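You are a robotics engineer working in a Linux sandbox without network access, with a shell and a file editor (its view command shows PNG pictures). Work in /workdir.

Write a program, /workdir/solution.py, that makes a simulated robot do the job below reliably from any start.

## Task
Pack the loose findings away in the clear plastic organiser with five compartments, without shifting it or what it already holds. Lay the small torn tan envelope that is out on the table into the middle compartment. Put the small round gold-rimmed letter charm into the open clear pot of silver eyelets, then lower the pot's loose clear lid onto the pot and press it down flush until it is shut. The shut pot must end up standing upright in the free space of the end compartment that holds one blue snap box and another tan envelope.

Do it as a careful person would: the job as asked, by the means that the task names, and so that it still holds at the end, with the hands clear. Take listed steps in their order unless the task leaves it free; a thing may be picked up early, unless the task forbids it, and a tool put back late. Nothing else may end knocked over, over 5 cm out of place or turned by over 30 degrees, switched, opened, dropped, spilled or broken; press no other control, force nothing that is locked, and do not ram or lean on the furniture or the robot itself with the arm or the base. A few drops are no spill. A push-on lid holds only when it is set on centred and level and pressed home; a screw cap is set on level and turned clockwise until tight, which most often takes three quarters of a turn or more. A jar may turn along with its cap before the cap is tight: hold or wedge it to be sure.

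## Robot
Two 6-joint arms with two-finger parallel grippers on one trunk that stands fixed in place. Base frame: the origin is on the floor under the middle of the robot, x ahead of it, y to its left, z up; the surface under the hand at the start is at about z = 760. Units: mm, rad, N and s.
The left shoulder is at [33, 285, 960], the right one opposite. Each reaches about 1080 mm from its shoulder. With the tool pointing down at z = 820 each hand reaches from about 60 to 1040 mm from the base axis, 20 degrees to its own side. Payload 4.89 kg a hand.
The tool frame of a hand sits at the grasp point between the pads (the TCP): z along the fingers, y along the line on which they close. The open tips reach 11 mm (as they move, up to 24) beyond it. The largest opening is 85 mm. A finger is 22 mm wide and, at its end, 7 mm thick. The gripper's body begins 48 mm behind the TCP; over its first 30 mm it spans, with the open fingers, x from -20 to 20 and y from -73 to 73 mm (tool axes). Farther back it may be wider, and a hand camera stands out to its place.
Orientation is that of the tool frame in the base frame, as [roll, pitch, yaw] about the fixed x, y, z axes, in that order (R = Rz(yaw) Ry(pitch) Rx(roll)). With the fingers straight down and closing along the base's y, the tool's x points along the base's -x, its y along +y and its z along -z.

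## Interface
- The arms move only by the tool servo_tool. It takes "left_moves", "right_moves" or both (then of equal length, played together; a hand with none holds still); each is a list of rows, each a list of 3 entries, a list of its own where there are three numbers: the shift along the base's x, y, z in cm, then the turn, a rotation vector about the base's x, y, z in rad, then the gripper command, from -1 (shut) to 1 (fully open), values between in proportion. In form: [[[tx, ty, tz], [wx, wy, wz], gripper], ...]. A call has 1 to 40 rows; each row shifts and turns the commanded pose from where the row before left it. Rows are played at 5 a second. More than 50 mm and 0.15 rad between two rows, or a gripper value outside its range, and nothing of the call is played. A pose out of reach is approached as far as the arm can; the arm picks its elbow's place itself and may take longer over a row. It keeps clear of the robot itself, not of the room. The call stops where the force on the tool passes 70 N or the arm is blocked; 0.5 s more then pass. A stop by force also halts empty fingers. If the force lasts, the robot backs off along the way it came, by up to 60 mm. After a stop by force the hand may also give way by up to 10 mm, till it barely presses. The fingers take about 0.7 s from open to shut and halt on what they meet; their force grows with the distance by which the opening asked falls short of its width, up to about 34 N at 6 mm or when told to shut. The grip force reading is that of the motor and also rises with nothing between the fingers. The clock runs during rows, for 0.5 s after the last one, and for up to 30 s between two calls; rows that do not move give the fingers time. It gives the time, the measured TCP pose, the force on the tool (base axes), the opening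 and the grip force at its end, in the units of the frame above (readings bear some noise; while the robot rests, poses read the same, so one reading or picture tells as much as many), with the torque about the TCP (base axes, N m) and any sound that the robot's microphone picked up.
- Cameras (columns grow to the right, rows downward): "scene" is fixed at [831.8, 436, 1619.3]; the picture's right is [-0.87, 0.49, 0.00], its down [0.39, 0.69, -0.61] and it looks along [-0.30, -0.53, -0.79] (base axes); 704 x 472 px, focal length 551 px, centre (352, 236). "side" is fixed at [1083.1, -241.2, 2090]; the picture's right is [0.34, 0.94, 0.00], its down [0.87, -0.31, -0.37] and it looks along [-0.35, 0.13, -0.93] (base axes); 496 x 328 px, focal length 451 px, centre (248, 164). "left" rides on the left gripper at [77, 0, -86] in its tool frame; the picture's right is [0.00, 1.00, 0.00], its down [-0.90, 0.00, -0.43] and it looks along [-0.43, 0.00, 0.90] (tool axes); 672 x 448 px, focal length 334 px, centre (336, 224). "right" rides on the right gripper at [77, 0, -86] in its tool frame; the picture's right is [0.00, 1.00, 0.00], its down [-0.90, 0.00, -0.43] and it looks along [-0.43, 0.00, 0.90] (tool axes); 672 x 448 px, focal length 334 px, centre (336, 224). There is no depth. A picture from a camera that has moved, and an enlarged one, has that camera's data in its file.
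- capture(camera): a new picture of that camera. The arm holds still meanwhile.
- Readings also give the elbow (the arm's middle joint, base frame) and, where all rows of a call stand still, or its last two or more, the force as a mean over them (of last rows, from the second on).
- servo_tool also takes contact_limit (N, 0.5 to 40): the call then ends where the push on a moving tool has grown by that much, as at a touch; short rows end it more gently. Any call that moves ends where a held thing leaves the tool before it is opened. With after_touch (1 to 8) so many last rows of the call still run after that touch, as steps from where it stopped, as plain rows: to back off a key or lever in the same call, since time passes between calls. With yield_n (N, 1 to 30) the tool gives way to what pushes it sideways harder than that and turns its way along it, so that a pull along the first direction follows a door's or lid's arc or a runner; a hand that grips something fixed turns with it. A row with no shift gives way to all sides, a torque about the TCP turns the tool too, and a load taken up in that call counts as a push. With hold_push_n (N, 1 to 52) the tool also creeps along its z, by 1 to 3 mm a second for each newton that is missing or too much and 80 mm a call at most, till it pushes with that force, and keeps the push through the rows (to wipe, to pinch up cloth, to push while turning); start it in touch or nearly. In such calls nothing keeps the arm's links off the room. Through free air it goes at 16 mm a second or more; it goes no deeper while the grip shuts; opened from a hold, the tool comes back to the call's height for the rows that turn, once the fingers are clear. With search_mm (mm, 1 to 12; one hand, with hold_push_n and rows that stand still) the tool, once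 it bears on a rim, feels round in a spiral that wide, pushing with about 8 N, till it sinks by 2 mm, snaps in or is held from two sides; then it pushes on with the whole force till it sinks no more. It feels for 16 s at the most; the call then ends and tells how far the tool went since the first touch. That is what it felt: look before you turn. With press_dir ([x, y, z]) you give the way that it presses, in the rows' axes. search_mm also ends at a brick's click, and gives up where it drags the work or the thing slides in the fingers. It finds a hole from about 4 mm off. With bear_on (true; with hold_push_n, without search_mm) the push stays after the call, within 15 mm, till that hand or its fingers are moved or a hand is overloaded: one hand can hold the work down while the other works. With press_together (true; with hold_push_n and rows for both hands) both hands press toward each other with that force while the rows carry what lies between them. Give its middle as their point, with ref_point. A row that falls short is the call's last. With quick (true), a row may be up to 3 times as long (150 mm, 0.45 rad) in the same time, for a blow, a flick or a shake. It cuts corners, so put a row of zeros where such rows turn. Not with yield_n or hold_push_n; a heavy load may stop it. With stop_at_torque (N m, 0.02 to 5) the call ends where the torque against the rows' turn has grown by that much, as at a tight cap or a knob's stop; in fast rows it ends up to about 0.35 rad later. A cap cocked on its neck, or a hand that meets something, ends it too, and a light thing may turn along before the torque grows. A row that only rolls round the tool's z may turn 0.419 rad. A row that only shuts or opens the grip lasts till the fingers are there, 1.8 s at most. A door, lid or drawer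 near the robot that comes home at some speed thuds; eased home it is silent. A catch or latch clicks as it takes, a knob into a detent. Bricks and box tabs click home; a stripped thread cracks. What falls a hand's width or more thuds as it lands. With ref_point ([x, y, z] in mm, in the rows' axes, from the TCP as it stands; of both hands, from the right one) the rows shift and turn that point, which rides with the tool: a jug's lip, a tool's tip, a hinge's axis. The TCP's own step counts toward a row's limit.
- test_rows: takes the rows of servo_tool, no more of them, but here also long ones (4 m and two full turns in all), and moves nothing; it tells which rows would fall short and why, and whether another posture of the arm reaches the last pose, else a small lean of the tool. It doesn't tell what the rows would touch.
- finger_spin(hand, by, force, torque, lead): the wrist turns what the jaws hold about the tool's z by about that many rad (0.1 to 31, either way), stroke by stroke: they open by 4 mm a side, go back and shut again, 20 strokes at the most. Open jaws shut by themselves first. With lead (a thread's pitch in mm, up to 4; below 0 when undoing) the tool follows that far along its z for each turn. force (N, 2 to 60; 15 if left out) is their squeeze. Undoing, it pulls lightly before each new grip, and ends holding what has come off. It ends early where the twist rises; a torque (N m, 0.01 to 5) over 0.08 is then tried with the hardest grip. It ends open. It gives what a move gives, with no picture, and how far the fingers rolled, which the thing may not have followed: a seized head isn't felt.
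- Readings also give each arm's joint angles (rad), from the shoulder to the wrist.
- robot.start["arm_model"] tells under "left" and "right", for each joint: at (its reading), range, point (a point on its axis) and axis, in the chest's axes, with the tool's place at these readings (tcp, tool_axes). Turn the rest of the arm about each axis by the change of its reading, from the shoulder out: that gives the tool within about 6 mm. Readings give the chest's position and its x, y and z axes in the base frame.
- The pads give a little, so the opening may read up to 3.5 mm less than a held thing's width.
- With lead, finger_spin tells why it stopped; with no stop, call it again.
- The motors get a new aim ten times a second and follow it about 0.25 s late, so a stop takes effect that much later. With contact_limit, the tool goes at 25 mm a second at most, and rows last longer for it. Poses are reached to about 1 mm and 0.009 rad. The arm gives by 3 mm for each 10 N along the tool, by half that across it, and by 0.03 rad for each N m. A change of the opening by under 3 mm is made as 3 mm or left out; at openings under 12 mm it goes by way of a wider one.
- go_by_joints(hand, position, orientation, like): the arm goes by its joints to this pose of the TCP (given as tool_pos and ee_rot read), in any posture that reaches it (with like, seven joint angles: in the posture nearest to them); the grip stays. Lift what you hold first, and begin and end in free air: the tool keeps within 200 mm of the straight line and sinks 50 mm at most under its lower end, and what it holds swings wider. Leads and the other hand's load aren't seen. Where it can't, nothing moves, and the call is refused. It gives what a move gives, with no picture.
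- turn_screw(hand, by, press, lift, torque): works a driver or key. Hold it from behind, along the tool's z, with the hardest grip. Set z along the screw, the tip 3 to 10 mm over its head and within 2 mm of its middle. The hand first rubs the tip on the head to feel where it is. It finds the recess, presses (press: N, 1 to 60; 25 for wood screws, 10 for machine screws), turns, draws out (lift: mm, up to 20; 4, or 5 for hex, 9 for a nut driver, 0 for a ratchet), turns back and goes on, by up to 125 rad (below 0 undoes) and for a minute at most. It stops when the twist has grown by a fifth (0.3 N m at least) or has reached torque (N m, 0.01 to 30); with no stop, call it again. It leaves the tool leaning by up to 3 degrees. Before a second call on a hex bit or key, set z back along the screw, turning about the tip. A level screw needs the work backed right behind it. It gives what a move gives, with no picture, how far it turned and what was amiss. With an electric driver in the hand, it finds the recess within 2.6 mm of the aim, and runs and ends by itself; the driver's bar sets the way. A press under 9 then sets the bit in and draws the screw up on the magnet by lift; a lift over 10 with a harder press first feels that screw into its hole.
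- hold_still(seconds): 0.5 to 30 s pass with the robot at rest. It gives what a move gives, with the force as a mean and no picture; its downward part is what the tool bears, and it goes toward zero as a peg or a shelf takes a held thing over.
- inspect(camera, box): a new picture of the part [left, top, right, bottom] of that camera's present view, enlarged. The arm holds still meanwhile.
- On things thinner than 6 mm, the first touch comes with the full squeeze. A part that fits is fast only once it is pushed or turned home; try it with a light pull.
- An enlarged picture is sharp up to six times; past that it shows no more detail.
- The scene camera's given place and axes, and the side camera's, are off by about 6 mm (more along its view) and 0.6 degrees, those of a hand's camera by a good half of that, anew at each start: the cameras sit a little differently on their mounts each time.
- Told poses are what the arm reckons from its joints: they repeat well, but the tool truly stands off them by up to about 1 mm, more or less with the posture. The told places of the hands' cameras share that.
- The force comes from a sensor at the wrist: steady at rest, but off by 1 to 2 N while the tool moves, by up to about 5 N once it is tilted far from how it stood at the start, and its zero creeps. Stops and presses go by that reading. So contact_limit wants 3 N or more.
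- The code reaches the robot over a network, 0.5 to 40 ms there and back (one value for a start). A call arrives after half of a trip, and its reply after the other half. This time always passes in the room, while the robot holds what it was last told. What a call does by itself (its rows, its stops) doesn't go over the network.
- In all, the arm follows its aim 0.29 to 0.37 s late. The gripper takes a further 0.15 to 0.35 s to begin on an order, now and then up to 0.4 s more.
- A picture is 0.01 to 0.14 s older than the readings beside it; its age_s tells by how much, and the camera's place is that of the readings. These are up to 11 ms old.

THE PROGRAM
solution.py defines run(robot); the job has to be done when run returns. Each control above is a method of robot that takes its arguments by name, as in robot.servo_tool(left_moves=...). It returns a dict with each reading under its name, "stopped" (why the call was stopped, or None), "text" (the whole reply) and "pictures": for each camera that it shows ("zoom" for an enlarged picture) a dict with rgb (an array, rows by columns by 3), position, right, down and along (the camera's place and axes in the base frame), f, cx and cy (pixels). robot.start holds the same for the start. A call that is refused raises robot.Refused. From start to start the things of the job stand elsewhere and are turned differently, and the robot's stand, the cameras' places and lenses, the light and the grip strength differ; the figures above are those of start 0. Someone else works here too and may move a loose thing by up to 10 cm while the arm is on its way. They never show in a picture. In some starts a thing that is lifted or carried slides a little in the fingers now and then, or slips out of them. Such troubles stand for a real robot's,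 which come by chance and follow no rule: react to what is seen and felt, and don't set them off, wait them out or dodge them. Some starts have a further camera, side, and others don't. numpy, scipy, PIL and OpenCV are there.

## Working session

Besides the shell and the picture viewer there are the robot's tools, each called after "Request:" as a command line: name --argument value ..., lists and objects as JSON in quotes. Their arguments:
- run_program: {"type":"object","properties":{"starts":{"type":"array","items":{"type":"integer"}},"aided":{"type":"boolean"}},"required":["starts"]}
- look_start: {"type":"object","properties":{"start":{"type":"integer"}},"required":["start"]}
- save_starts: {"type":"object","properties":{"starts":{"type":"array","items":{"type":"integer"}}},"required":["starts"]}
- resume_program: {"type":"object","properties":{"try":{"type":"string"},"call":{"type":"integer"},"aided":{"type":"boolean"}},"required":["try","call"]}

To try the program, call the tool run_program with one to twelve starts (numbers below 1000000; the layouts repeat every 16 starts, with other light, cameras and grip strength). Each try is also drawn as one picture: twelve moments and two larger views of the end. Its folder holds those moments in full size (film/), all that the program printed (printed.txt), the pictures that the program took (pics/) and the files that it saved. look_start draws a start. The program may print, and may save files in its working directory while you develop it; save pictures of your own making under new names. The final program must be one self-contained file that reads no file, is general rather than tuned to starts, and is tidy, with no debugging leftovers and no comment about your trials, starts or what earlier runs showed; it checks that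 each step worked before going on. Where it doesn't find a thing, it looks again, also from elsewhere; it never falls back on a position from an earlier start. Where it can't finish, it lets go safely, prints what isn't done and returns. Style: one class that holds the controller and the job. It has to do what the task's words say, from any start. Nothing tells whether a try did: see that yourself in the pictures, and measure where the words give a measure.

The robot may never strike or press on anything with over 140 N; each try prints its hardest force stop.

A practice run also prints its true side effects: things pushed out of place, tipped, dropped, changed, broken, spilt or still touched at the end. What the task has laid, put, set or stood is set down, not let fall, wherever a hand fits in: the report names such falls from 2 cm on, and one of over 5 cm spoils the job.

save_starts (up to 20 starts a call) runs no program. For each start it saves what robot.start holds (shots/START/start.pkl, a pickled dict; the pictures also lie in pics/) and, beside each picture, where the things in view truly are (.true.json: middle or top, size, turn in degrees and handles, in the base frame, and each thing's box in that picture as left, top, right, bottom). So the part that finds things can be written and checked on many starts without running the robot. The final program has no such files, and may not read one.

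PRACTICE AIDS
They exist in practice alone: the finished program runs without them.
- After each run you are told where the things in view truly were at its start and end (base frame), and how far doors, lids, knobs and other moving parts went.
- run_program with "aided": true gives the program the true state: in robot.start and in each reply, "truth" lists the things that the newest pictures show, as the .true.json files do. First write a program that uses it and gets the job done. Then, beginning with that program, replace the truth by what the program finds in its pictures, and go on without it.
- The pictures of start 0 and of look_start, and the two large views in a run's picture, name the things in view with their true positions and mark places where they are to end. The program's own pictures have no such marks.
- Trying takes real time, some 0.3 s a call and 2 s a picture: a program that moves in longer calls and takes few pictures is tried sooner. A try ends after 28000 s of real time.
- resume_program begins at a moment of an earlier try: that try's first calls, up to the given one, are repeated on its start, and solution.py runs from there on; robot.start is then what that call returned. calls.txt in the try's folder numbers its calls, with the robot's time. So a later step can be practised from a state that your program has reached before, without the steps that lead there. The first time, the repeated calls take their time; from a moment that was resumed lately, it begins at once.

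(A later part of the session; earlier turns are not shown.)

```bash
cd /workdir && cat dev/main.py
```

```text
"""Packs the loose findings into the clear organiser.

The hand cameras find everything. Each is first calibrated on the printed top of the snap box
in the end compartment. Units are mm, rad and N; a "place" is [x, y, heading] in the base frame.
"""
import itertools
import math
from collections import namedtuple

import cv2
import numpy as np
from scipy import ndimage
from scipy.optimize import least_squares, minimize
from scipy.spatial.transform import Rotation

SIDE = {'left': 1, 'right': -1}
REACH = 870.0                 # from an arm's first axis, with the tool pointing down
SPAN = 895.0                  # the fingertips keep within this of a point on that axis, 60 under the table
MAX_YAW = 2.0
TRIES = 12
REST = (np.zeros(3), np.zeros(3))

TABLE = 760.0
CARRY = TABLE + 38            # underside of a load: above the pot, yet low
CLEAR = TABLE + 85            # empty fingertips: above all that is near
HIGH = TABLE + 380            # and above all that is on the table

# The organiser's frame has its origin on the snap box in the end compartment, where the white
# line of its print meets its front edge; x runs along the compartment, y toward the others.
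BOX_TOP = TABLE + 23.4
WALL_TOP = TABLE + 52.4
FLOOR = TABLE + 2
FRONT_WALL = -48.4            # inner face
END_BAY = -8.6
MIDDLE_BAY = np.array([14.5, 100.0])
FOOTPRINT = np.array([[-51.0, -39.0], [260.0, 239.0]])   # with the open lid behind it
PRINT = (('navy', 1, 52, -35, -1), ('red', 1, 52, 1, 12), ('tan', 62, 95, -30, 8),
         ('bare', -35, -14, -30, 10), ('navy', -40, 5, 25, 55), ('navy', 30, 85, 25, 55),
         ('red', -40, 85, 57, 68), ('tan', -28, -2, 28, 52))

POT_RIM, POT_RADIUS = 26.7, 22.5
SHUT_HEIGHT, LID_HEIGHT, LID_RADIUS = 29.0, 5.0, 24.0
LID_TILT = 0.2                # as it is hooked over the rim
POT_TILT = 0.06               # as it is let into its space, its foot away from the snap box
# Bright edges of the clear parts: radius, and height from the part's top.
LID_RINGS = ((19.15, -0.2), (20.97, -0.2), (23.5, -0.7), (23.6, -5.0))
RIM_RING = ((21.85, 0.0),)
COLLAR_RING = ((22.7, -7.5),)
TAB_OUTLINE = np.array([(20.5, -16), (27.1, -12.5), (28.8, -1.9), (29.4, 7.2), (21, 13.4)])
ENVELOPE_OUTLINE = np.array([(-23.3, 23), (-8, 23.3), (-7, 11.6), (23.6, 13.4), (23.9, -16.3),
                             (-7, -15), (-7, -18), (-24.2, -23)])

# seen_at: height of its look from above; likeness: least score of a candidate.
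Look = namedtuple('Look', 'seen_at likeness')
THINGS = {'envelope': Look(5, 0.35), 'charm': Look(3, 0.06), 'lid': Look(3, 0.2), 'pot': Look(11, 0.25)}

# The jaws before, on and past the thing, and how far it reaches below the fingertips.
Grip = namedtuple('Grip', 'kind opening width squeeze hang')
ENVELOPE_ENDS = Grip('envelope', 60, 46, 42, 0)
ENVELOPE_SIDES = Grip('envelope', 44, 29, 25, 0)
CHARM_RIM = Grip('charm', 28, 19, 15, 0)
LID_RIM = Grip('lid', 58, 48, 44, 0)
POT_TOP = Grip('pot', 58, 48, 44, 20)


class Packer:
    """The controller and the job. A step that goes wrong raises RuntimeError and is tried anew."""

    def __init__(self, robot):
        self.robot = robot
        self.state = robot.start
        self.lens, self.shoulder = {}, {}
        for hand in SIDE:
            position, turn = self.pose(hand)
            pic = self.mounted(robot.start['pictures'][hand], np.zeros(6))
            self.lens[hand] = dict(pic, origin=turn.inv().apply(pic['origin'] - position),
                                   axes=turn.inv().as_matrix() @ pic['axes'])
            axis = np.add(robot.start['arm_model'][hand]['point'][0], robot.start['chest position'])
            self.shoulder[hand] = axis[:2]
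        self.opening = {hand: 85.0 for hand in SIDE}
        self.lean = Rotation.identity()
        self.mount = {}           # hand: how its camera sits off the told place
        self.frames = {}          # hand: the organiser's frame as that arm measures it
        self.frame = None
        self.hand = None          # the hand at work
        self.load = None          # its grip on what it holds
        self.source = None        # where that was picked up
        self.places = {}          # thing: where it was last seen
        self.hints = {kind: [] for kind in THINGS}
        self.snapped = False

    # ------------------------------------------------------------------ geometry

    @staticmethod
    def spin(angle):
        return np.array([[math.cos(angle), -math.sin(angle)], [math.sin(angle), math.cos(angle)]])

    @staticmethod
    def wrap(angle, period=2 * math.pi):
        return (angle + period / 2) % period - period / 2

    @staticmethod
    def tip_reach(width):
        """How far the fingertips stand out beyond the TCP at this opening."""
        return math.sqrt(57.5 ** 2 - (width / 2 - 5.5) ** 2) - 33.3

    @staticmethod
    def peak(profile):
        """Fractional index and height of a profile's maximum."""
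        i = int(np.clip(np.argmax(profile), 1, len(profile) - 2))
        a, b, c = profile[i - 1:i + 2]
        return i + float(np.clip(0.5 * (a - c) / min(a - 2 * b + c, -1e-9), -1, 1)), b

    def from_organiser(self, local):
        return self.frame[:2] + np.asarray(local, float) @ self.spin(self.frame[2]).T

    def to_organiser(self, xy):
        return (np.asarray(xy)[..., :2] - self.frame[:2]) @ self.spin(self.frame[2])

    def room(self, xy):
        """Distance of points from the organiser."""
        local = self.to_organiser(xy)
        return np.linalg.norm(local - np.clip(local, *FOOTPRINT), axis=-1)

    # ------------------------------------------------------------------ motion

    def pose(self, hand=None):
        hand = hand or self.hand
        return (np.array(self.state[hand + '_tool_pos'], float),
                Rotation.from_euler('xyz', self.state[hand + '_ee_rot']))

    def xy(self):
        return self.pose()[0][:2]

    def yaw(self):
        ahead = self.pose()[1].apply([-1, 0, 0])
        return math.atan2(ahead[1], ahead[0])

    def width(self):
        return self.state[self.hand + '_width']

    def tips(self):
        return self.pose()[0][2] - self.tip_reach(self.width())

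    def play(self, rows, **options):
        """Plays rows of [shift, turn]; tells whether a touch ended them."""
        command = float(np.clip(self.opening[self.hand] / 42.5 - 1, -1, 1))
        rows = [[[float(v) / 10 for v in shift], [float(v) for v in turn], command]
                for shift, turn in rows]
        stopped = None
        while rows and not stopped:
            self.state = self.robot.servo_tool(**{self.hand + '_moves': rows[:40]}, **options)
            self.snapped |= 'snap' in self.state['text']
            stopped = self.state['stopped']
            rows = [] if 'out of reach' in self.state['text'] else rows[40:]
        if self.load and self.state[self.hand + '_finger_force'] < 3:
            kind, self.load = self.load.kind, None
            self.places[kind] = self.xy()
            raise RuntimeError(f'the {kind} slipped out of the fingers')
        if stopped and ('contact_limit' not in options or 'force' not in stopped):
            raise RuntimeError(stopped)
        return bool(stopped)

    def rows_to(self, legs, step):
        """Rows of straight legs (xy, fingertip height, yaw; None stays), the tool pointing down."""
        turn, rows = self.pose()[1], []
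        here = np.r_[self.xy(), self.tips(), self.yaw()]
        for xy, tips, yaw in legs:
            there = np.r_[here[:2] if xy is None else xy[:2], here[2] if tips is None else tips,
                          here[3] if yaw is None else yaw]
            way, residual = there - here, (turn * self.downward(here[3]).inv()).as_rotvec()
            count = math.ceil(max(np.linalg.norm(way[:3]) / step, abs(way[3]) / 0.11,
                                  np.linalg.norm(residual) / 0.03, 1))
            for share in np.arange(1, count + 1) / count:
                aim = Rotation.from_rotvec(residual * (1 - share)) * self.downward(here[3] + way[3] * share)
                rows.append((way[:3] / count, (aim * turn.inv()).as_rotvec()))
                turn = aim
            rows.append(REST)
            here = there
        return rows

    def move(self, xy=None, tips=None, yaw=None, step=30, **options):
        return self.play(self.rows_to([(xy, tips, yaw)], step), **options)

    def downward(self, yaw):
        return self.lean * Rotation.from_euler('yz', [math.pi, yaw])

    def shift(self, by, count=1, **options):
        rows = [(np.asarray(by, float) / count, np.zeros(3))] * count
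        return self.play(rows + [REST], **options)

    def settle(self, xy, slack, heading=0.0):
        """Nudges the hand until it reads within slack (along, across the heading) of xy."""
        for k in range(16):
            miss = (xy - self.xy()) @ self.spin(heading)
            if (abs(miss) <= slack).all():
                return
            dither = 0.4 * np.array([0, (-1) ** (k // 2)]) * (slack[1] > slack[0])
            self.shift([*self.spin(heading) @ (0.6 * miss + dither), 0])

    def jaws(self, opening):
        self.opening[self.hand] = opening
        self.play([REST] * 3)

    def ceiling(self, xy):
        """The greatest height of the fingertips over xy."""
        return TABLE - 60 + math.sqrt(max(SPAN ** 2 - np.sum((xy - self.shoulder[self.hand]) ** 2), 0))

    def travel(self, xy, tips, yaw):
        """Goes up, across and down: empty over everything, with a load low and round the organiser."""
        xy = np.asarray(xy)[:2]
        level, route = max(CLEAR, self.tips(), tips), [xy]
        if self.load:
            hang, need = self.load.hang, self.load.width / 2 + 17
            level = max(tips, WALL_TOP + 8 + hang)
            low, high = FOOTPRINT[0] - need - 8, FOOTPRINT[1] + need + 8
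            near, far = self.from_organiser(low), self.from_organiser([low[0], high[1]])
            for corners in ([], [near], [far], [near, far], [far, near]):
                points = [self.xy(), *corners, xy]
                if all(self.room(np.linspace(a, b, 60)).min() >= need for a, b in zip(points, points[1:])):
                    level, route = max(tips, CARRY + hang), points[1:]
                    break
        rise, arrive = (min(level, max(self.ceiling(end), CLEAR + 20)) for end in (self.xy(), xy))
        legs = [(None, rise, None)] * int(self.tips() < rise - 2) + [(point, arrive, yaw) for point in route]
        legs += [(None, tips, None)] * int(tips < arrive - 2)
        self.play(self.rows_to(legs, 30 if self.load else 45))

    def use(self, hand):
        """Makes this the hand at work, with the other one out of its way."""
        if hand == self.hand:
            return
        self.hand = next(other for other in SIDE if other != hand)
        self.park()
        self.hand = hand
        self.frame = self.frames.get(hand, self.frame)

    def park(self):
        rest = np.array([420, 450 * SIDE[self.hand]])
        self.travel(rest, HIGH - 50, 0)
        if np.linalg.norm(self.xy() - rest) > 30:
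            raise RuntimeError(f'the {self.hand} hand does not get out of the way')

    def choose_hand(self, usual, *spots):
        """Takes the usual hand, or the other where only that one reaches all spots."""
        far = {hand: max(np.linalg.norm(spot[:2] - self.shoulder[hand]) for spot in spots)
               for hand in SIDE}
        self.use(usual if far[usual] <= REACH else min(far, key=far.get))
        if self.hand not in self.mount:
            self.calibrate()

    # ------------------------------------------------------------------ pictures

    @staticmethod
    def mounted(pic, mount):
        """The picture with its camera's true place and axes."""
        u, _, v = np.linalg.svd(np.stack([pic['right'], pic['down'], pic['along']], axis=1))
        return dict(pic, origin=pic['position'] + u @ v @ mount[:3],
                    axes=u @ v @ Rotation.from_rotvec(mount[3:]).as_matrix())

    @staticmethod
    def project(pic, points):
        seen = (np.asarray(points, float) - pic['origin']) @ pic['axes']
        return seen[..., :2] / np.maximum(seen[..., 2:], 1) * pic['f'] + [pic['cx'] - 0.5, pic['cy'] - 0.5]

    @staticmethod
    def on_level(pic, pixels, z):
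        flat = (pixels - [pic['cx'] - 0.5, pic['cy'] - 0.5]) / pic['f']
        rays = np.c_[flat, np.ones(len(flat))] @ pic['axes'].T
        return (pic['origin'] + rays * (z - pic['origin'][2]) / rays[:, 2:])[:, :2]

    def picture(self, xy, z, half):
        """An enlarged picture, by the hand at work, of a level patch round xy."""
        position, turn = self.pose()
        lens = self.lens[self.hand]
        corners = np.array([[-1, -1], [-1, 1], [1, -1], [1, 1]]) * half @ self.spin(self.yaw()).T + xy[:2]
        pixels = self.project(lens, turn.inv().apply(np.c_[corners, [z] * 4] - position))
        whole = np.array(lens['rgb'].shape[1::-1])
        low, high = np.clip(pixels.min(0), 0, whole), np.clip(pixels.max(0), 0, whole)
        size = whole * np.clip(math.ceil(((high - low) / whole).max() * 56) / 56, 1 / 5.6, 1)
        corner = np.clip((low + high - size) / 2, 0, whole - size).astype(int)
        box = [int(round(v)) for v in (*corner, *(corner + size))]
        pic = self.robot.inspect(camera=self.hand, box=box)['pictures']['zoom']
        return self.mounted(pic, self.mount.get(self.hand, np.zeros(6)))

    def look_down(self, xy, z, half, yaw, ahead=28, tips=CLEAR):
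        """Brings the camera nearly straight above xy and takes its picture."""
        self.travel(self.lookout(xy, yaw, ahead), tips, yaw)
        return self.picture(xy, z, half)

    def lookout(self, xy, yaw, ahead=28):
        return xy[:2] + self.spin(yaw) @ [self.lens[self.hand]['origin'][0] - ahead, 0]

    def plan(self, pic, xy, z, half, scale=1.0, yaw=0.0):
        """The picture as a map of level z, rows along the yaw: colours, places, what is in view."""
        along, across = (np.arange(-h, h + 1e-6, 1 / scale) for h in np.broadcast_to(half, 2).round())
        grid = np.stack(np.meshgrid(along, across, indexing='ij'), -1) @ self.spin(yaw).T + xy[:2]
        pixels = self.project(pic, np.dstack([grid, np.full(grid.shape[:2], z)])).astype(np.float32)
        rgb = pic['rgb'].astype(np.float32) + 4
        shrink = pic['f'] / np.linalg.norm(np.r_[xy[:2], z] - pic['origin']) / scale
        if shrink > 1.2:
            rgb = cv2.GaussianBlur(rgb, (0, 0), 0.4 * shrink)
        colours = cv2.remap(rgb, pixels, None, cv2.INTER_LINEAR, borderMode=cv2.BORDER_REPLICATE)
        in_view = ((pixels >= 0) & (pixels <= np.array(rgb.shape[1::-1]) - 1)).all(-1)
        some = rgb[::4, ::4].reshape(-1, 3)
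        tint = np.ptp(some, axis=1) / some.max(1)
        return colours / np.median(some[tint <= np.median(tint)], axis=0), grid, in_view

    # ------------------------------------------------------------------ recognising things

    @staticmethod
    def warmth(colours):
        return (colours[..., 0] - colours[..., 2]) / (colours[..., 0] + colours[..., 2])
< truncated lines 314-601 >
...t in ((0, 0), (-50, 110)):
                self.survey(offset)
                yield from ((spot, HIGH) for spot in self.hints[kind])

    def locate(self, kind, usual, *then):
        """Finds a thing, with a hand that also reaches the spots where it is to go."""
        for guess, tips in self.guesses(kind):
            if not self.load:
                self.choose_hand(usual, guess, *then)
            found = self.examine(kind, guess, tips)
            if found and tips == HIGH:
                found = self.examine(kind, found[0], CLEAR)
            if found:
                self.places[kind] = found[0]
                return found
        self.places.pop(kind, None)
        raise RuntimeError(f'the {kind} is nowhere to be seen')

    # ------------------------------------------------------------------ handling

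    def best_yaw(self, pic, grip, place, options):
        """Of options (yaw, cost) the yaw at which the open fingers are freest round the thing."""
        colours, grid, in_view = self.plan(pic, place, TABLE + 5, 50)
        grey = np.log(colours.mean(-1))
        busy = (abs(grey - cv2.GaussianBlur(grey, (0, 0), 2)) > 0.07) | (np.ptp(colours, axis=-1) > 0.2)
        busy &= in_view
        inner = grip.opening / 2
        linkage = 17 if grip.hang else 36         # how far it stands out at the height of the walls
        hand = np.array([(u, v) for u in (-18, 0, 18) for v in np.linspace(-1, 1, 15) * (inner + linkage)])

        def cost(option):
            yaw, extra = option
            u, v = abs(np.moveaxis((grid - place[:2]) @ self.spin(yaw), -1, 0))
            under = busy[(u < 14) & (v > inner + 1) & (v < inner + 15)].mean()
            walls = np.maximum(6 - self.room(place[:2] + hand @ self.spin(yaw).T), 0).sum()
            return extra + 0.05 * abs(yaw) + 3 * under + walls

        options = [(self.wrap(yaw), extra) for yaw, extra in options]
        return min((option for option in options if abs(option[0]) <= MAX_YAW), key=cost)[0]

    def pick(self, grip, xy, yaw):
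        """Pinches a thing, a flat one with the fingertips at the table, and lifts it."""
        sink = self.tip_reach(grip.width) - self.tip_reach(grip.opening)
        self.jaws(grip.opening)
        self.travel(xy, CLEAR, yaw)
        self.move(xy, WALL_TOP + 6)
        if np.linalg.norm(self.xy() - xy[:2]) > 2.5:
            raise RuntimeError(f'the {grip.kind} is out of reach')
        if self.move(xy, TABLE + (grip.hang + sink if grip.hang else 4), step=5, contact_limit=4):
            raise RuntimeError(f'the fingers met something on the way down to the {grip.kind}')
        if not grip.hang:
            if not self.shift([0, 0, -10], 10, contact_limit=3) or self.tips() > TABLE + 2.8:
                raise RuntimeError(f'no bare table was felt beside the {grip.kind}')
            self.shift([0, 0, sink - 0.3])
        self.source = (np.array(xy[:2]), self.tips() - sink, yaw)
        self.jaws(grip.squeeze)
        if abs(self.width() - grip.width) > 2.5 or self.state[self.hand + '_finger_force'] < 4:
            self.jaws(grip.opening)
            raise RuntimeError(f'the fingers missed the {grip.kind}')
        self.load = grip
        self.move(tips=CARRY + grip.hang, step=13)

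    def release(self, extra=7):
        """Opens the fingers a little and rises straight up."""
        self.places[self.load.kind], self.load = self.xy(), None
        self.jaws(self.width() + extra)
        self.move(tips=max(self.tips(), CLEAR), step=20)
        self.lean = Rotation.identity()

    def let_go(self):
        """Puts a load back where it came from, and brings the hand up."""
        self.lean = Rotation.identity()
        if self.load:
            xy, tips, yaw = self.source
            self.travel(xy, CARRY + self.load.hang, yaw)
            self.move(xy, tips + 1, step=5, contact_limit=3)
            self.release()
        elif self.hand:
            self.move(tips=max(self.tips(), CLEAR))

    def held_lid(self):
        """Pose of the lid in the fingers, with or without the pot, and the picture of it."""
        guess = np.r_[self.xy(), self.tips() + (SHUT_HEIGHT - self.load.hang if self.load.hang else LID_HEIGHT)]
        pic = self.picture(guess, guess[2], 36)
        lid, score = self.fit_rings(pic, LID_RINGS, guess, 4, 5)
        if score < 0.6:
            raise RuntimeError('the lid is not to be made out in the fingers')
        return lid, pic

    def level_lid(self, slope=(0, 0)):
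        """Leans the hand until the lid in it has this slope; gives its pose and the picture."""
        for _ in range(4):
            lid, pic = self.held_lid()
            excess = lid[3:] - slope
            if np.hypot(*excess) < 0.03:
                return lid, pic
            self.lean = Rotation.from_rotvec([-excess[1], excess[0], 0]) * self.lean
            if self.lean.magnitude() > 0.25:
                break
            self.move()
        raise RuntimeError('the lid sits askew in the fingers')

    def bring_over_pot(self, yaw):
        """Carries the load to straight above the open pot, which may have been moved meanwhile."""
        pot = self.places['pot']
        for _ in range(3):
            self.travel(pot, CARRY, yaw)
            rim = np.r_[pot[:2], TABLE + POT_RIM + 1]
            seen, score = self.fit_rings(self.picture(rim, rim[2], 40), RIM_RING, rim, 4, 2)
            if score > 0.3 and np.linalg.norm(seen[:2] - pot[:2]) < 3:
                return pot[:2]
            last, (pot, pic) = pot, self.locate('pot', self.hand)
            if np.linalg.norm(pot[:2] - last[:2]) < 1.5:
                self.travel(pot, CARRY, yaw)
                return pot[:2]
        raise RuntimeError('the pot does not stay where it was seen')

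    # ------------------------------------------------------------------ the job

    def envelope_in_bay(self):
        """Whether the envelope lies in the middle compartment."""
        spot = self.from_organiser(MIDDLE_BAY)
        yaw = self.wrap(self.frame[2] - SIDE[self.hand] * math.pi / 2, math.pi + 0.2)
        pic = self.look_down(spot, FLOOR + 8, 75, yaw, 15, CLEAR + 40)
        middle, _ = self.best_spot(pic, 'envelope', spot, FLOOR + 8, 45)
        place, score = self.fit_envelope(pic, middle, FLOOR + 8)
        return score > 0.55 and abs(self.to_organiser(place)[1] - MIDDLE_BAY[1]) < 12

    def stow_envelope(self):
        if 'envelope' in self.places and self.room(self.places['envelope']) < 30 and self.envelope_in_bay():
            return
        spot = self.from_organiser(MIDDLE_BAY)
        place, pic = self.locate('envelope', 'left', spot)
        if place[3] > 0:
            grip, aim, square = ENVELOPE_ENDS, place[:2], place[2] + math.pi / 2
        else:
            grip, aim, square = ENVELOPE_SIDES, place[:2] + self.spin(place[2]) @ [7, 0], place[2]
        self.pick(grip, aim, self.best_yaw(pic, grip, aim, [(square, 0), (square + math.pi, 0)]))
        yaws = [self.wrap(self.frame[2] + turn) for turn in (math.pi / 2, -math.pi / 2)]
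        yaw = min(yaws, key=lambda yaw: abs(yaw - self.yaw()))
        self.travel(self.from_organiser([FOOTPRINT[0, 0] - 50, MIDDLE_BAY[1]]), CARRY, yaw)
        z = self.tips() + THINGS['envelope'].seen_at
        held, score = self.fit_envelope(self.picture(self.xy(), z, 44), self.xy(), z)
        askew = self.wrap(held[2] - self.frame[2], math.pi / 2)
        aside = self.to_organiser(held)[1] - self.to_organiser(self.xy())[1]
        if score < 0.55 or abs(aside) > 9 or abs(askew) > 0.2:
            raise RuntimeError('the envelope sits askew in the fingers')
        aim = self.from_organiser(MIDDLE_BAY - [0, aside])
        self.travel(aim, WALL_TOP + 5, self.yaw() - askew)
        self.move(aim, FLOOR + 6, step=5, contact_limit=3)
        if self.tips() > FLOOR + 16:
            raise RuntimeError('the envelope caught on the way into its compartment')
        self.release(6)
        if not self.envelope_in_bay():
            raise RuntimeError('the envelope is not seen in the middle compartment')

    def charm_in_pot(self):
        pot, pic = self.locate('pot', 'right')
        return self.best_spot(pic, 'charm', pot, TABLE + 14, 15)[1] > 0.2

    def drop_in_charm(self):
        if self.charm_in_pot():
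            return
        place, pic = self.locate('charm', 'right', self.places['pot'])
        anyway = [(yaw, 0) for yaw in np.arange(-1.6, 1.61, 0.2)]
        self.pick(CHARM_RIM, place, self.best_yaw(pic, CHARM_RIM, place, anyway))
        pot = self.bring_over_pot(self.yaw())
        self.move(pot, self.source[1] + POT_RIM + 2, step=5, contact_limit=3)
        self.release(4)
        if not self.charm_in_pot():
            raise RuntimeError('the charm is not seen in the pot')

    def seat_lid(self, yaw):
        """Hooks the tilted lid over the rim and draws the pot along, which centres it; then presses."""
        pot = self.bring_over_pot(yaw)
        lid, _ = self.level_lid()
        rim = self.source[1] + POT_RIM
        ahead = np.r_[self.spin(self.yaw())[:, 0], 0]
        tilt, still = LID_TILT * np.cross(ahead, [0, 0, 1]), np.zeros(3)
        edge = np.r_[lid[:2], self.tips()] - POT_RADIUS * ahead - self.pose()[0]
        way = np.r_[pot - lid[:2], rim + 3 - self.tips()] - 2.5 * ahead
        self.play([(way / 3, tilt / 3)] * 3 + [REST], ref_point=edge.tolist())
        self.shift([0, 0, -6.5], 5, contact_limit=3)
        self.play([([0, 0, 0.7], still)] + [(1.5 * ahead, still)] * 3 + [(0.4 * ahead, -tilt / 5)] * 5 + [REST],
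                  ref_point=Rotation.from_rotvec(tilt).apply(edge).tolist())
        if not self.shift([0, 0, -5], 5, contact_limit=4) or self.tips() > rim - 0.6:
            raise RuntimeError('the lid does not go onto the pot')
        self.places['pot'] = self.xy()
        self.release()

    def press_lid(self, pot):
        """Presses on the middle of the lid with the shut fingers until it snaps."""
        self.jaws(0)
        self.travel(pot, TABLE + SHUT_HEIGHT + 12, 0)
        if not self.shift([0, 0, -17], 10, contact_limit=4):
            self.move(tips=CLEAR)
            raise RuntimeError('the pot is no longer under the fingers')
        for force in (18, 28):
            if not self.snapped:
                self.play([REST] * 12, hold_push_n=force)
        self.move(tips=CLEAR)

    def shut_pot(self):
        pot, pic = self.locate('pot', 'right')
        if math.isnan(pot[2]):
            self.snapped = False
            place, lid_pic = self.locate('lid', 'right', pot)
            across_tab = [(place[2] + back + turn, abs(turn) + 0.2 * back)
                          for back in (0, math.pi) for turn in (0, -0.2, 0.2, -0.4, 0.4)]
            self.pick(LID_RIM, place, self.best_yaw(lid_pic, LID_RIM, place, across_tab))
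            anyway = [(yaw, 0.1 * abs(yaw - self.frame[2])) for yaw in np.arange(-1.6, 1.61, 0.2)]
            self.seat_lid(self.best_yaw(pic, POT_TOP, pot, anyway))
            pot, _ = self.locate('pot', 'right')
            if math.isnan(pot[2]):
                raise RuntimeError('the lid is not seen on the pot')
        if not self.snapped:
            self.press_lid(pot)

    def pot_in_bay(self):
        """Whether the shut pot stands upright on the floor of the end compartment."""
        top = np.r_[self.from_organiser([FRONT_WALL / 2, END_BAY]), FLOOR + SHUT_HEIGHT]
        lid, score = self.fit_rings(self.look_down(top, top[2], 40, self.frame[2], 10), LID_RINGS, top, 6, 5)
        return score > 0.4 and lid[2] < top[2] + 6 and np.hypot(*lid[3:]) < 0.1

    def stow_pot(self):
        if self.room(self.places.get('pot', np.zeros(2))) < 30 and self.pot_in_bay():
            return
        self.choose_hand('right', self.from_organiser([0, END_BAY]))
        spot = self.measure_gap()
        pot, pic = self.locate('pot', self.hand, spot)
        if math.isnan(pot[2]):
            raise RuntimeError('the pot is open')
        across_tab = [(pot[2] + back + turn, abs(turn) + back)
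                      for back in (0, math.pi) for turn in (0, -0.2, 0.2, -0.4, 0.4)]
        self.pick(POT_TOP, pot, self.best_yaw(pic, POT_TOP, pot, across_tab))
        yaw = self.wrap(self.frame[2] + self.yaw() - pot[2])      # with the tab over the snap box
        if abs(yaw) > MAX_YAW:
            self.source = (*self.source[:2], self.yaw() - math.copysign(1.6, self.wrap(pot[2] - self.frame[2])))
            raise RuntimeError('the pot has to be turned and gripped anew')
        self.travel(self.from_organiser([FOOTPRINT[0, 0] - 50, END_BAY]), CARRY + POT_TOP.hang, yaw)
        slope = -POT_TILT * self.spin(self.frame[2])[:, 0]
        self.lean = Rotation.from_rotvec([slope[1], -slope[0], 0])
        self.move()
        lid, pic = self.level_lid(slope)
        if self.line_scores(pic, self.line_picture(pic, lid, 0.2), self.ring_points(COLLAR_RING), lid) < 0.2:
            raise RuntimeError('the lid came off the pot')
        aim = self.xy() + spot - lid[:2] + self.spin(self.frame[2]) @ [3, 0]       # well clear of the wall
        self.travel(aim, WALL_TOP + 8 + self.tips() + SHUT_HEIGHT - lid[2], yaw)
        if self.move(aim, WALL_TOP + 2.5, step=5, contact_limit=3):
            raise RuntimeError('the pot caught on the way into its compartment')
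        lid, _ = self.held_lid()
        if np.hypot(*lid[3:] - slope) > 0.045 or np.linalg.norm(spot - lid[:2]) > 6:
            raise RuntimeError('the pot has slid in the fingers')
        foot = SHUT_HEIGHT / 2 * (lid[3:] - slope)
        self.settle(self.xy() + spot - lid[:2] - foot, np.array([0.35, 1.2]), self.frame[2])
        self.release(6)
        if not self.pot_in_bay():
            raise RuntimeError('the pot is not seen standing in the end compartment')

    def attempt(self, step, what):
        """Carries a step out, anew after any trouble; tells whether it is done."""
        for _ in range(TRIES):
            try:
                self.let_go()
                step()
                return True
            except (RuntimeError, self.robot.Refused) as trouble:
                print(f'{what}: {trouble}')
        return False

    def run(self):
        steps = {'find the organiser': (self.survey, None),
                 'lay the envelope into the middle compartment': (self.stow_envelope, 'find the organiser'),
                 'put the charm into the pot': (self.drop_in_charm, 'find the organiser'),
                 'shut the pot': (self.shut_pot, 'put the charm into the pot'),
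                 'stand the pot in the end compartment': (self.stow_pot, 'shut the pot')}
        done = {None}
        for what, (step, needs) in steps.items():
            if needs in done and self.attempt(step, what):
                done.add(what)
        self.attempt(self.park, 'clear the hands')
        left = [what for what in steps if what not in done]
        print('Not done: ' + '; '.join(left) if left else 'All is packed.')


def run(robot):
    Packer(robot).run()
```

```bash
cd /workdir; cat dev/mk.sh dev/dbg.py dev/lg.sh dev/ed.py dev/x0.py; ls dev runs
```

```text
#!/bin/bash
cd /workdir; cat dev/main.py $(for f in "$@"; do echo dev/$f; done) > solution.py; python3 dev/chk.py

# ---- development logging
import functools, time as _time
_log=open('log.txt','w')
def _fmt(v):
    if isinstance(v,dict): return '.'
    if isinstance(v,Grip): return v.kind
    if isinstance(v,(tuple,list)): return '('+' '.join(_fmt(x) for x in v[:6])+')'
    if isinstance(v,np.ndarray): return '['+' '.join(f'{x:.3f}' if abs(x)<0.1 else f'{x:.2f}' for x in v.ravel()[:9])+']'
    if isinstance(v,(float,np.floating)): return f'{v:.2f}'
    return str(v)
def L(*a): _log.write(' '.join(_fmt(x) for x in a)+'\n'); _log.flush()
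def _wrap(name,args=True):
    f=getattr(Packer,name)
    @functools.wraps(f)
    def g(self,*a,**k):
        try: r=f(self,*a,**k)
        except Exception as e:
            L(f"{self.state['clock']:.0f}s",name,'RAISED',repr(e)[:120]); raise
        x=[]
        if name=='calibrate': x=[self.hand,self.mount[self.hand],self.frame]
        if name=='survey': x=[self.frame,*[(k,v) for k,v in self.hints.items()]]
        if name in('jaws','settle','shift'): x=[self.xy(),self.tips(),'w',self.width(),self.state[self.hand+'_finger_force'],'F',self.state[self.hand+'_force'][2],'snap' if 'snap' in self.state['text'] else '']
        if name=='measure_gap': x=[self.frame,self.to_organiser(r)]
        if name=='held_lid': x=['rel',r[0][:3]-np.r_[self.xy(),self.tips()]]
        if name=='shift' and abs(a[0][2])<1e-9: return r
        L(f"{self.state['clock']:.0f}s",name,*([v for v in a if isinstance(v,(str,int,float,np.ndarray,Grip))] if args else []),'->',r,*x); return r
    setattr(Packer,name,g)
for _n in 'bring_over_pot press_lid calibrate survey jaws settle shift measure_gap held_lid best_spot fit_envelope fit_rings locate best_yaw pick release envelope_in_bay pot_in_bay charm_in_pot'.split(): _wrap(_n)
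_wrap('spot_organiser',False)
_play=Packer.play
def _p(self,rows,**o):
    try: return _play(self,rows,**o)
    finally:
        t=[l for l in self.state['text'].split('\n') if 'heard' in l or 'reach' in l or 'left the' in l or 'slid' in l]
        if t: L(f"{self.state['clock']:.0f}s",'TEXT',self.xy(),self.tips(),' | '.join(t)[:200])
Packer.play=_p

def _truth(robot,cams):
    T={}
    for c in cams:
        try: o=robot.capture(camera=c)
        except Exception: continue
        for t in o.get('truth',[]): T[t['name']]=t
    return T
def run(robot):
    aided='truth' in robot.start
    if aided: A=_truth(robot,('scene','side'))
    p=Packer(robot); p.run()
    if aided:
        p.travel(p.from_organiser([40,40]),1050,0); B=_truth(robot,('scene','side',p.hand)); p.park()
        O=np.array(B['organiser fifth bay']['top']); out=[]
        for n,t in B.items():
            c=np.array(t.get('centre',t.get('top')))
            if n in('eyelet pot','eyelet pot lid','letter charm','torn envelope'): out.append(f"{n.split()[-1]} {(c-O).astype(int).tolist()} t{t.get('tilt')}")
            elif n in A:
                d=c-np.array(A[n].get('centre',A[n].get('top')))
                if abs(d).max()>=1: out.append(f"MOVED {n} {d.astype(int).tolist()}")
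        L('END','; '.join(out))
#!/bin/bash
# lg.sh run from to [extra-exclude]
awk -v a=$2 -v b=$3 '$1+0>=a && $1+0<=b' /workdir/runs/$1/log.txt | grep -vE "${4:-spot_organiser|best_spot|fit_rings}" | cut -c1-135
s=open('/workdir/dev/main.py').read()
def rep(a,b,new):
    global s
    assert s.count(a)==1,(s.count(a),a)
    i=s.index(a); j=s.index(b,i) if b else len(s); s=s[:i]+new+s[j:]
def sub(a,b):
    global s
    assert s.count(a)==1,(s.count(a),a); s=s.replace(a,b)
def done(): open('/workdir/dev/main.py','w').write(s)

def X(robot,hand='right',opening=46,load='lid'):
    p=Packer.__new__(Packer); p.robot=robot; p.state=robot.start; p.hand=hand; p.opening={hand:opening}; p.load=load
    p.lean={hand:Rotation.identity()}; p.snapped=False; p.places={}
    return p
def tr(p,*names):
    o=p.robot.capture(camera=p.hand)
    return {t['name']:(t.get('centre'),t.get('tilt')) for t in o.get('truth',[]) if any(n in t['name'] for n in names)}
def txt(p): return ' | '.join(l for l in p.state['text'].split('\n') if not l.startswith(('left_','right_','chest','clock')))[:230]
dev:
ba.py
ba2.py
base.py
chk.py
d3.npy
d4.npy
dbg.py
ed.py
lg.sh
lidD.pkl
ls.py
m1.py
m2.py
main.py
mk.sh
mont.py
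off.py
p.sh
show.py
t1.py
t10.py
t11.py
t12.py
t2.py
t3.py
t4.py
t5.py
t6.py
t7.py
t8.py
t9.py
vis.py
x0.py
x1.py
x10.py
x2.py
x3.py
x4.py
x5.py
x6.py
x7.py
x8.py
x9.py

runs:
002_start0
003_start4
004_start4
005_start4
006_start4
007_start4
008_start4
009_start4
010_start4
011_start0
012_start0
012_start1
012_start10
012_start11
012_start12
012_start2
012_start3
012_start9
013_start4
014_start4
015_start0
016_start0
017_start0
018_start0
019_start0
019_start1
019_start2
020_start2
021_start2
022_start1
023_start1
023_start2
024_start2
024_start3
024_start4
025_start3
025_start4
025_start5
025_start6
025_start7
026_start3
026_start4
026_start5
026_start6
027_start2
027_start4
```

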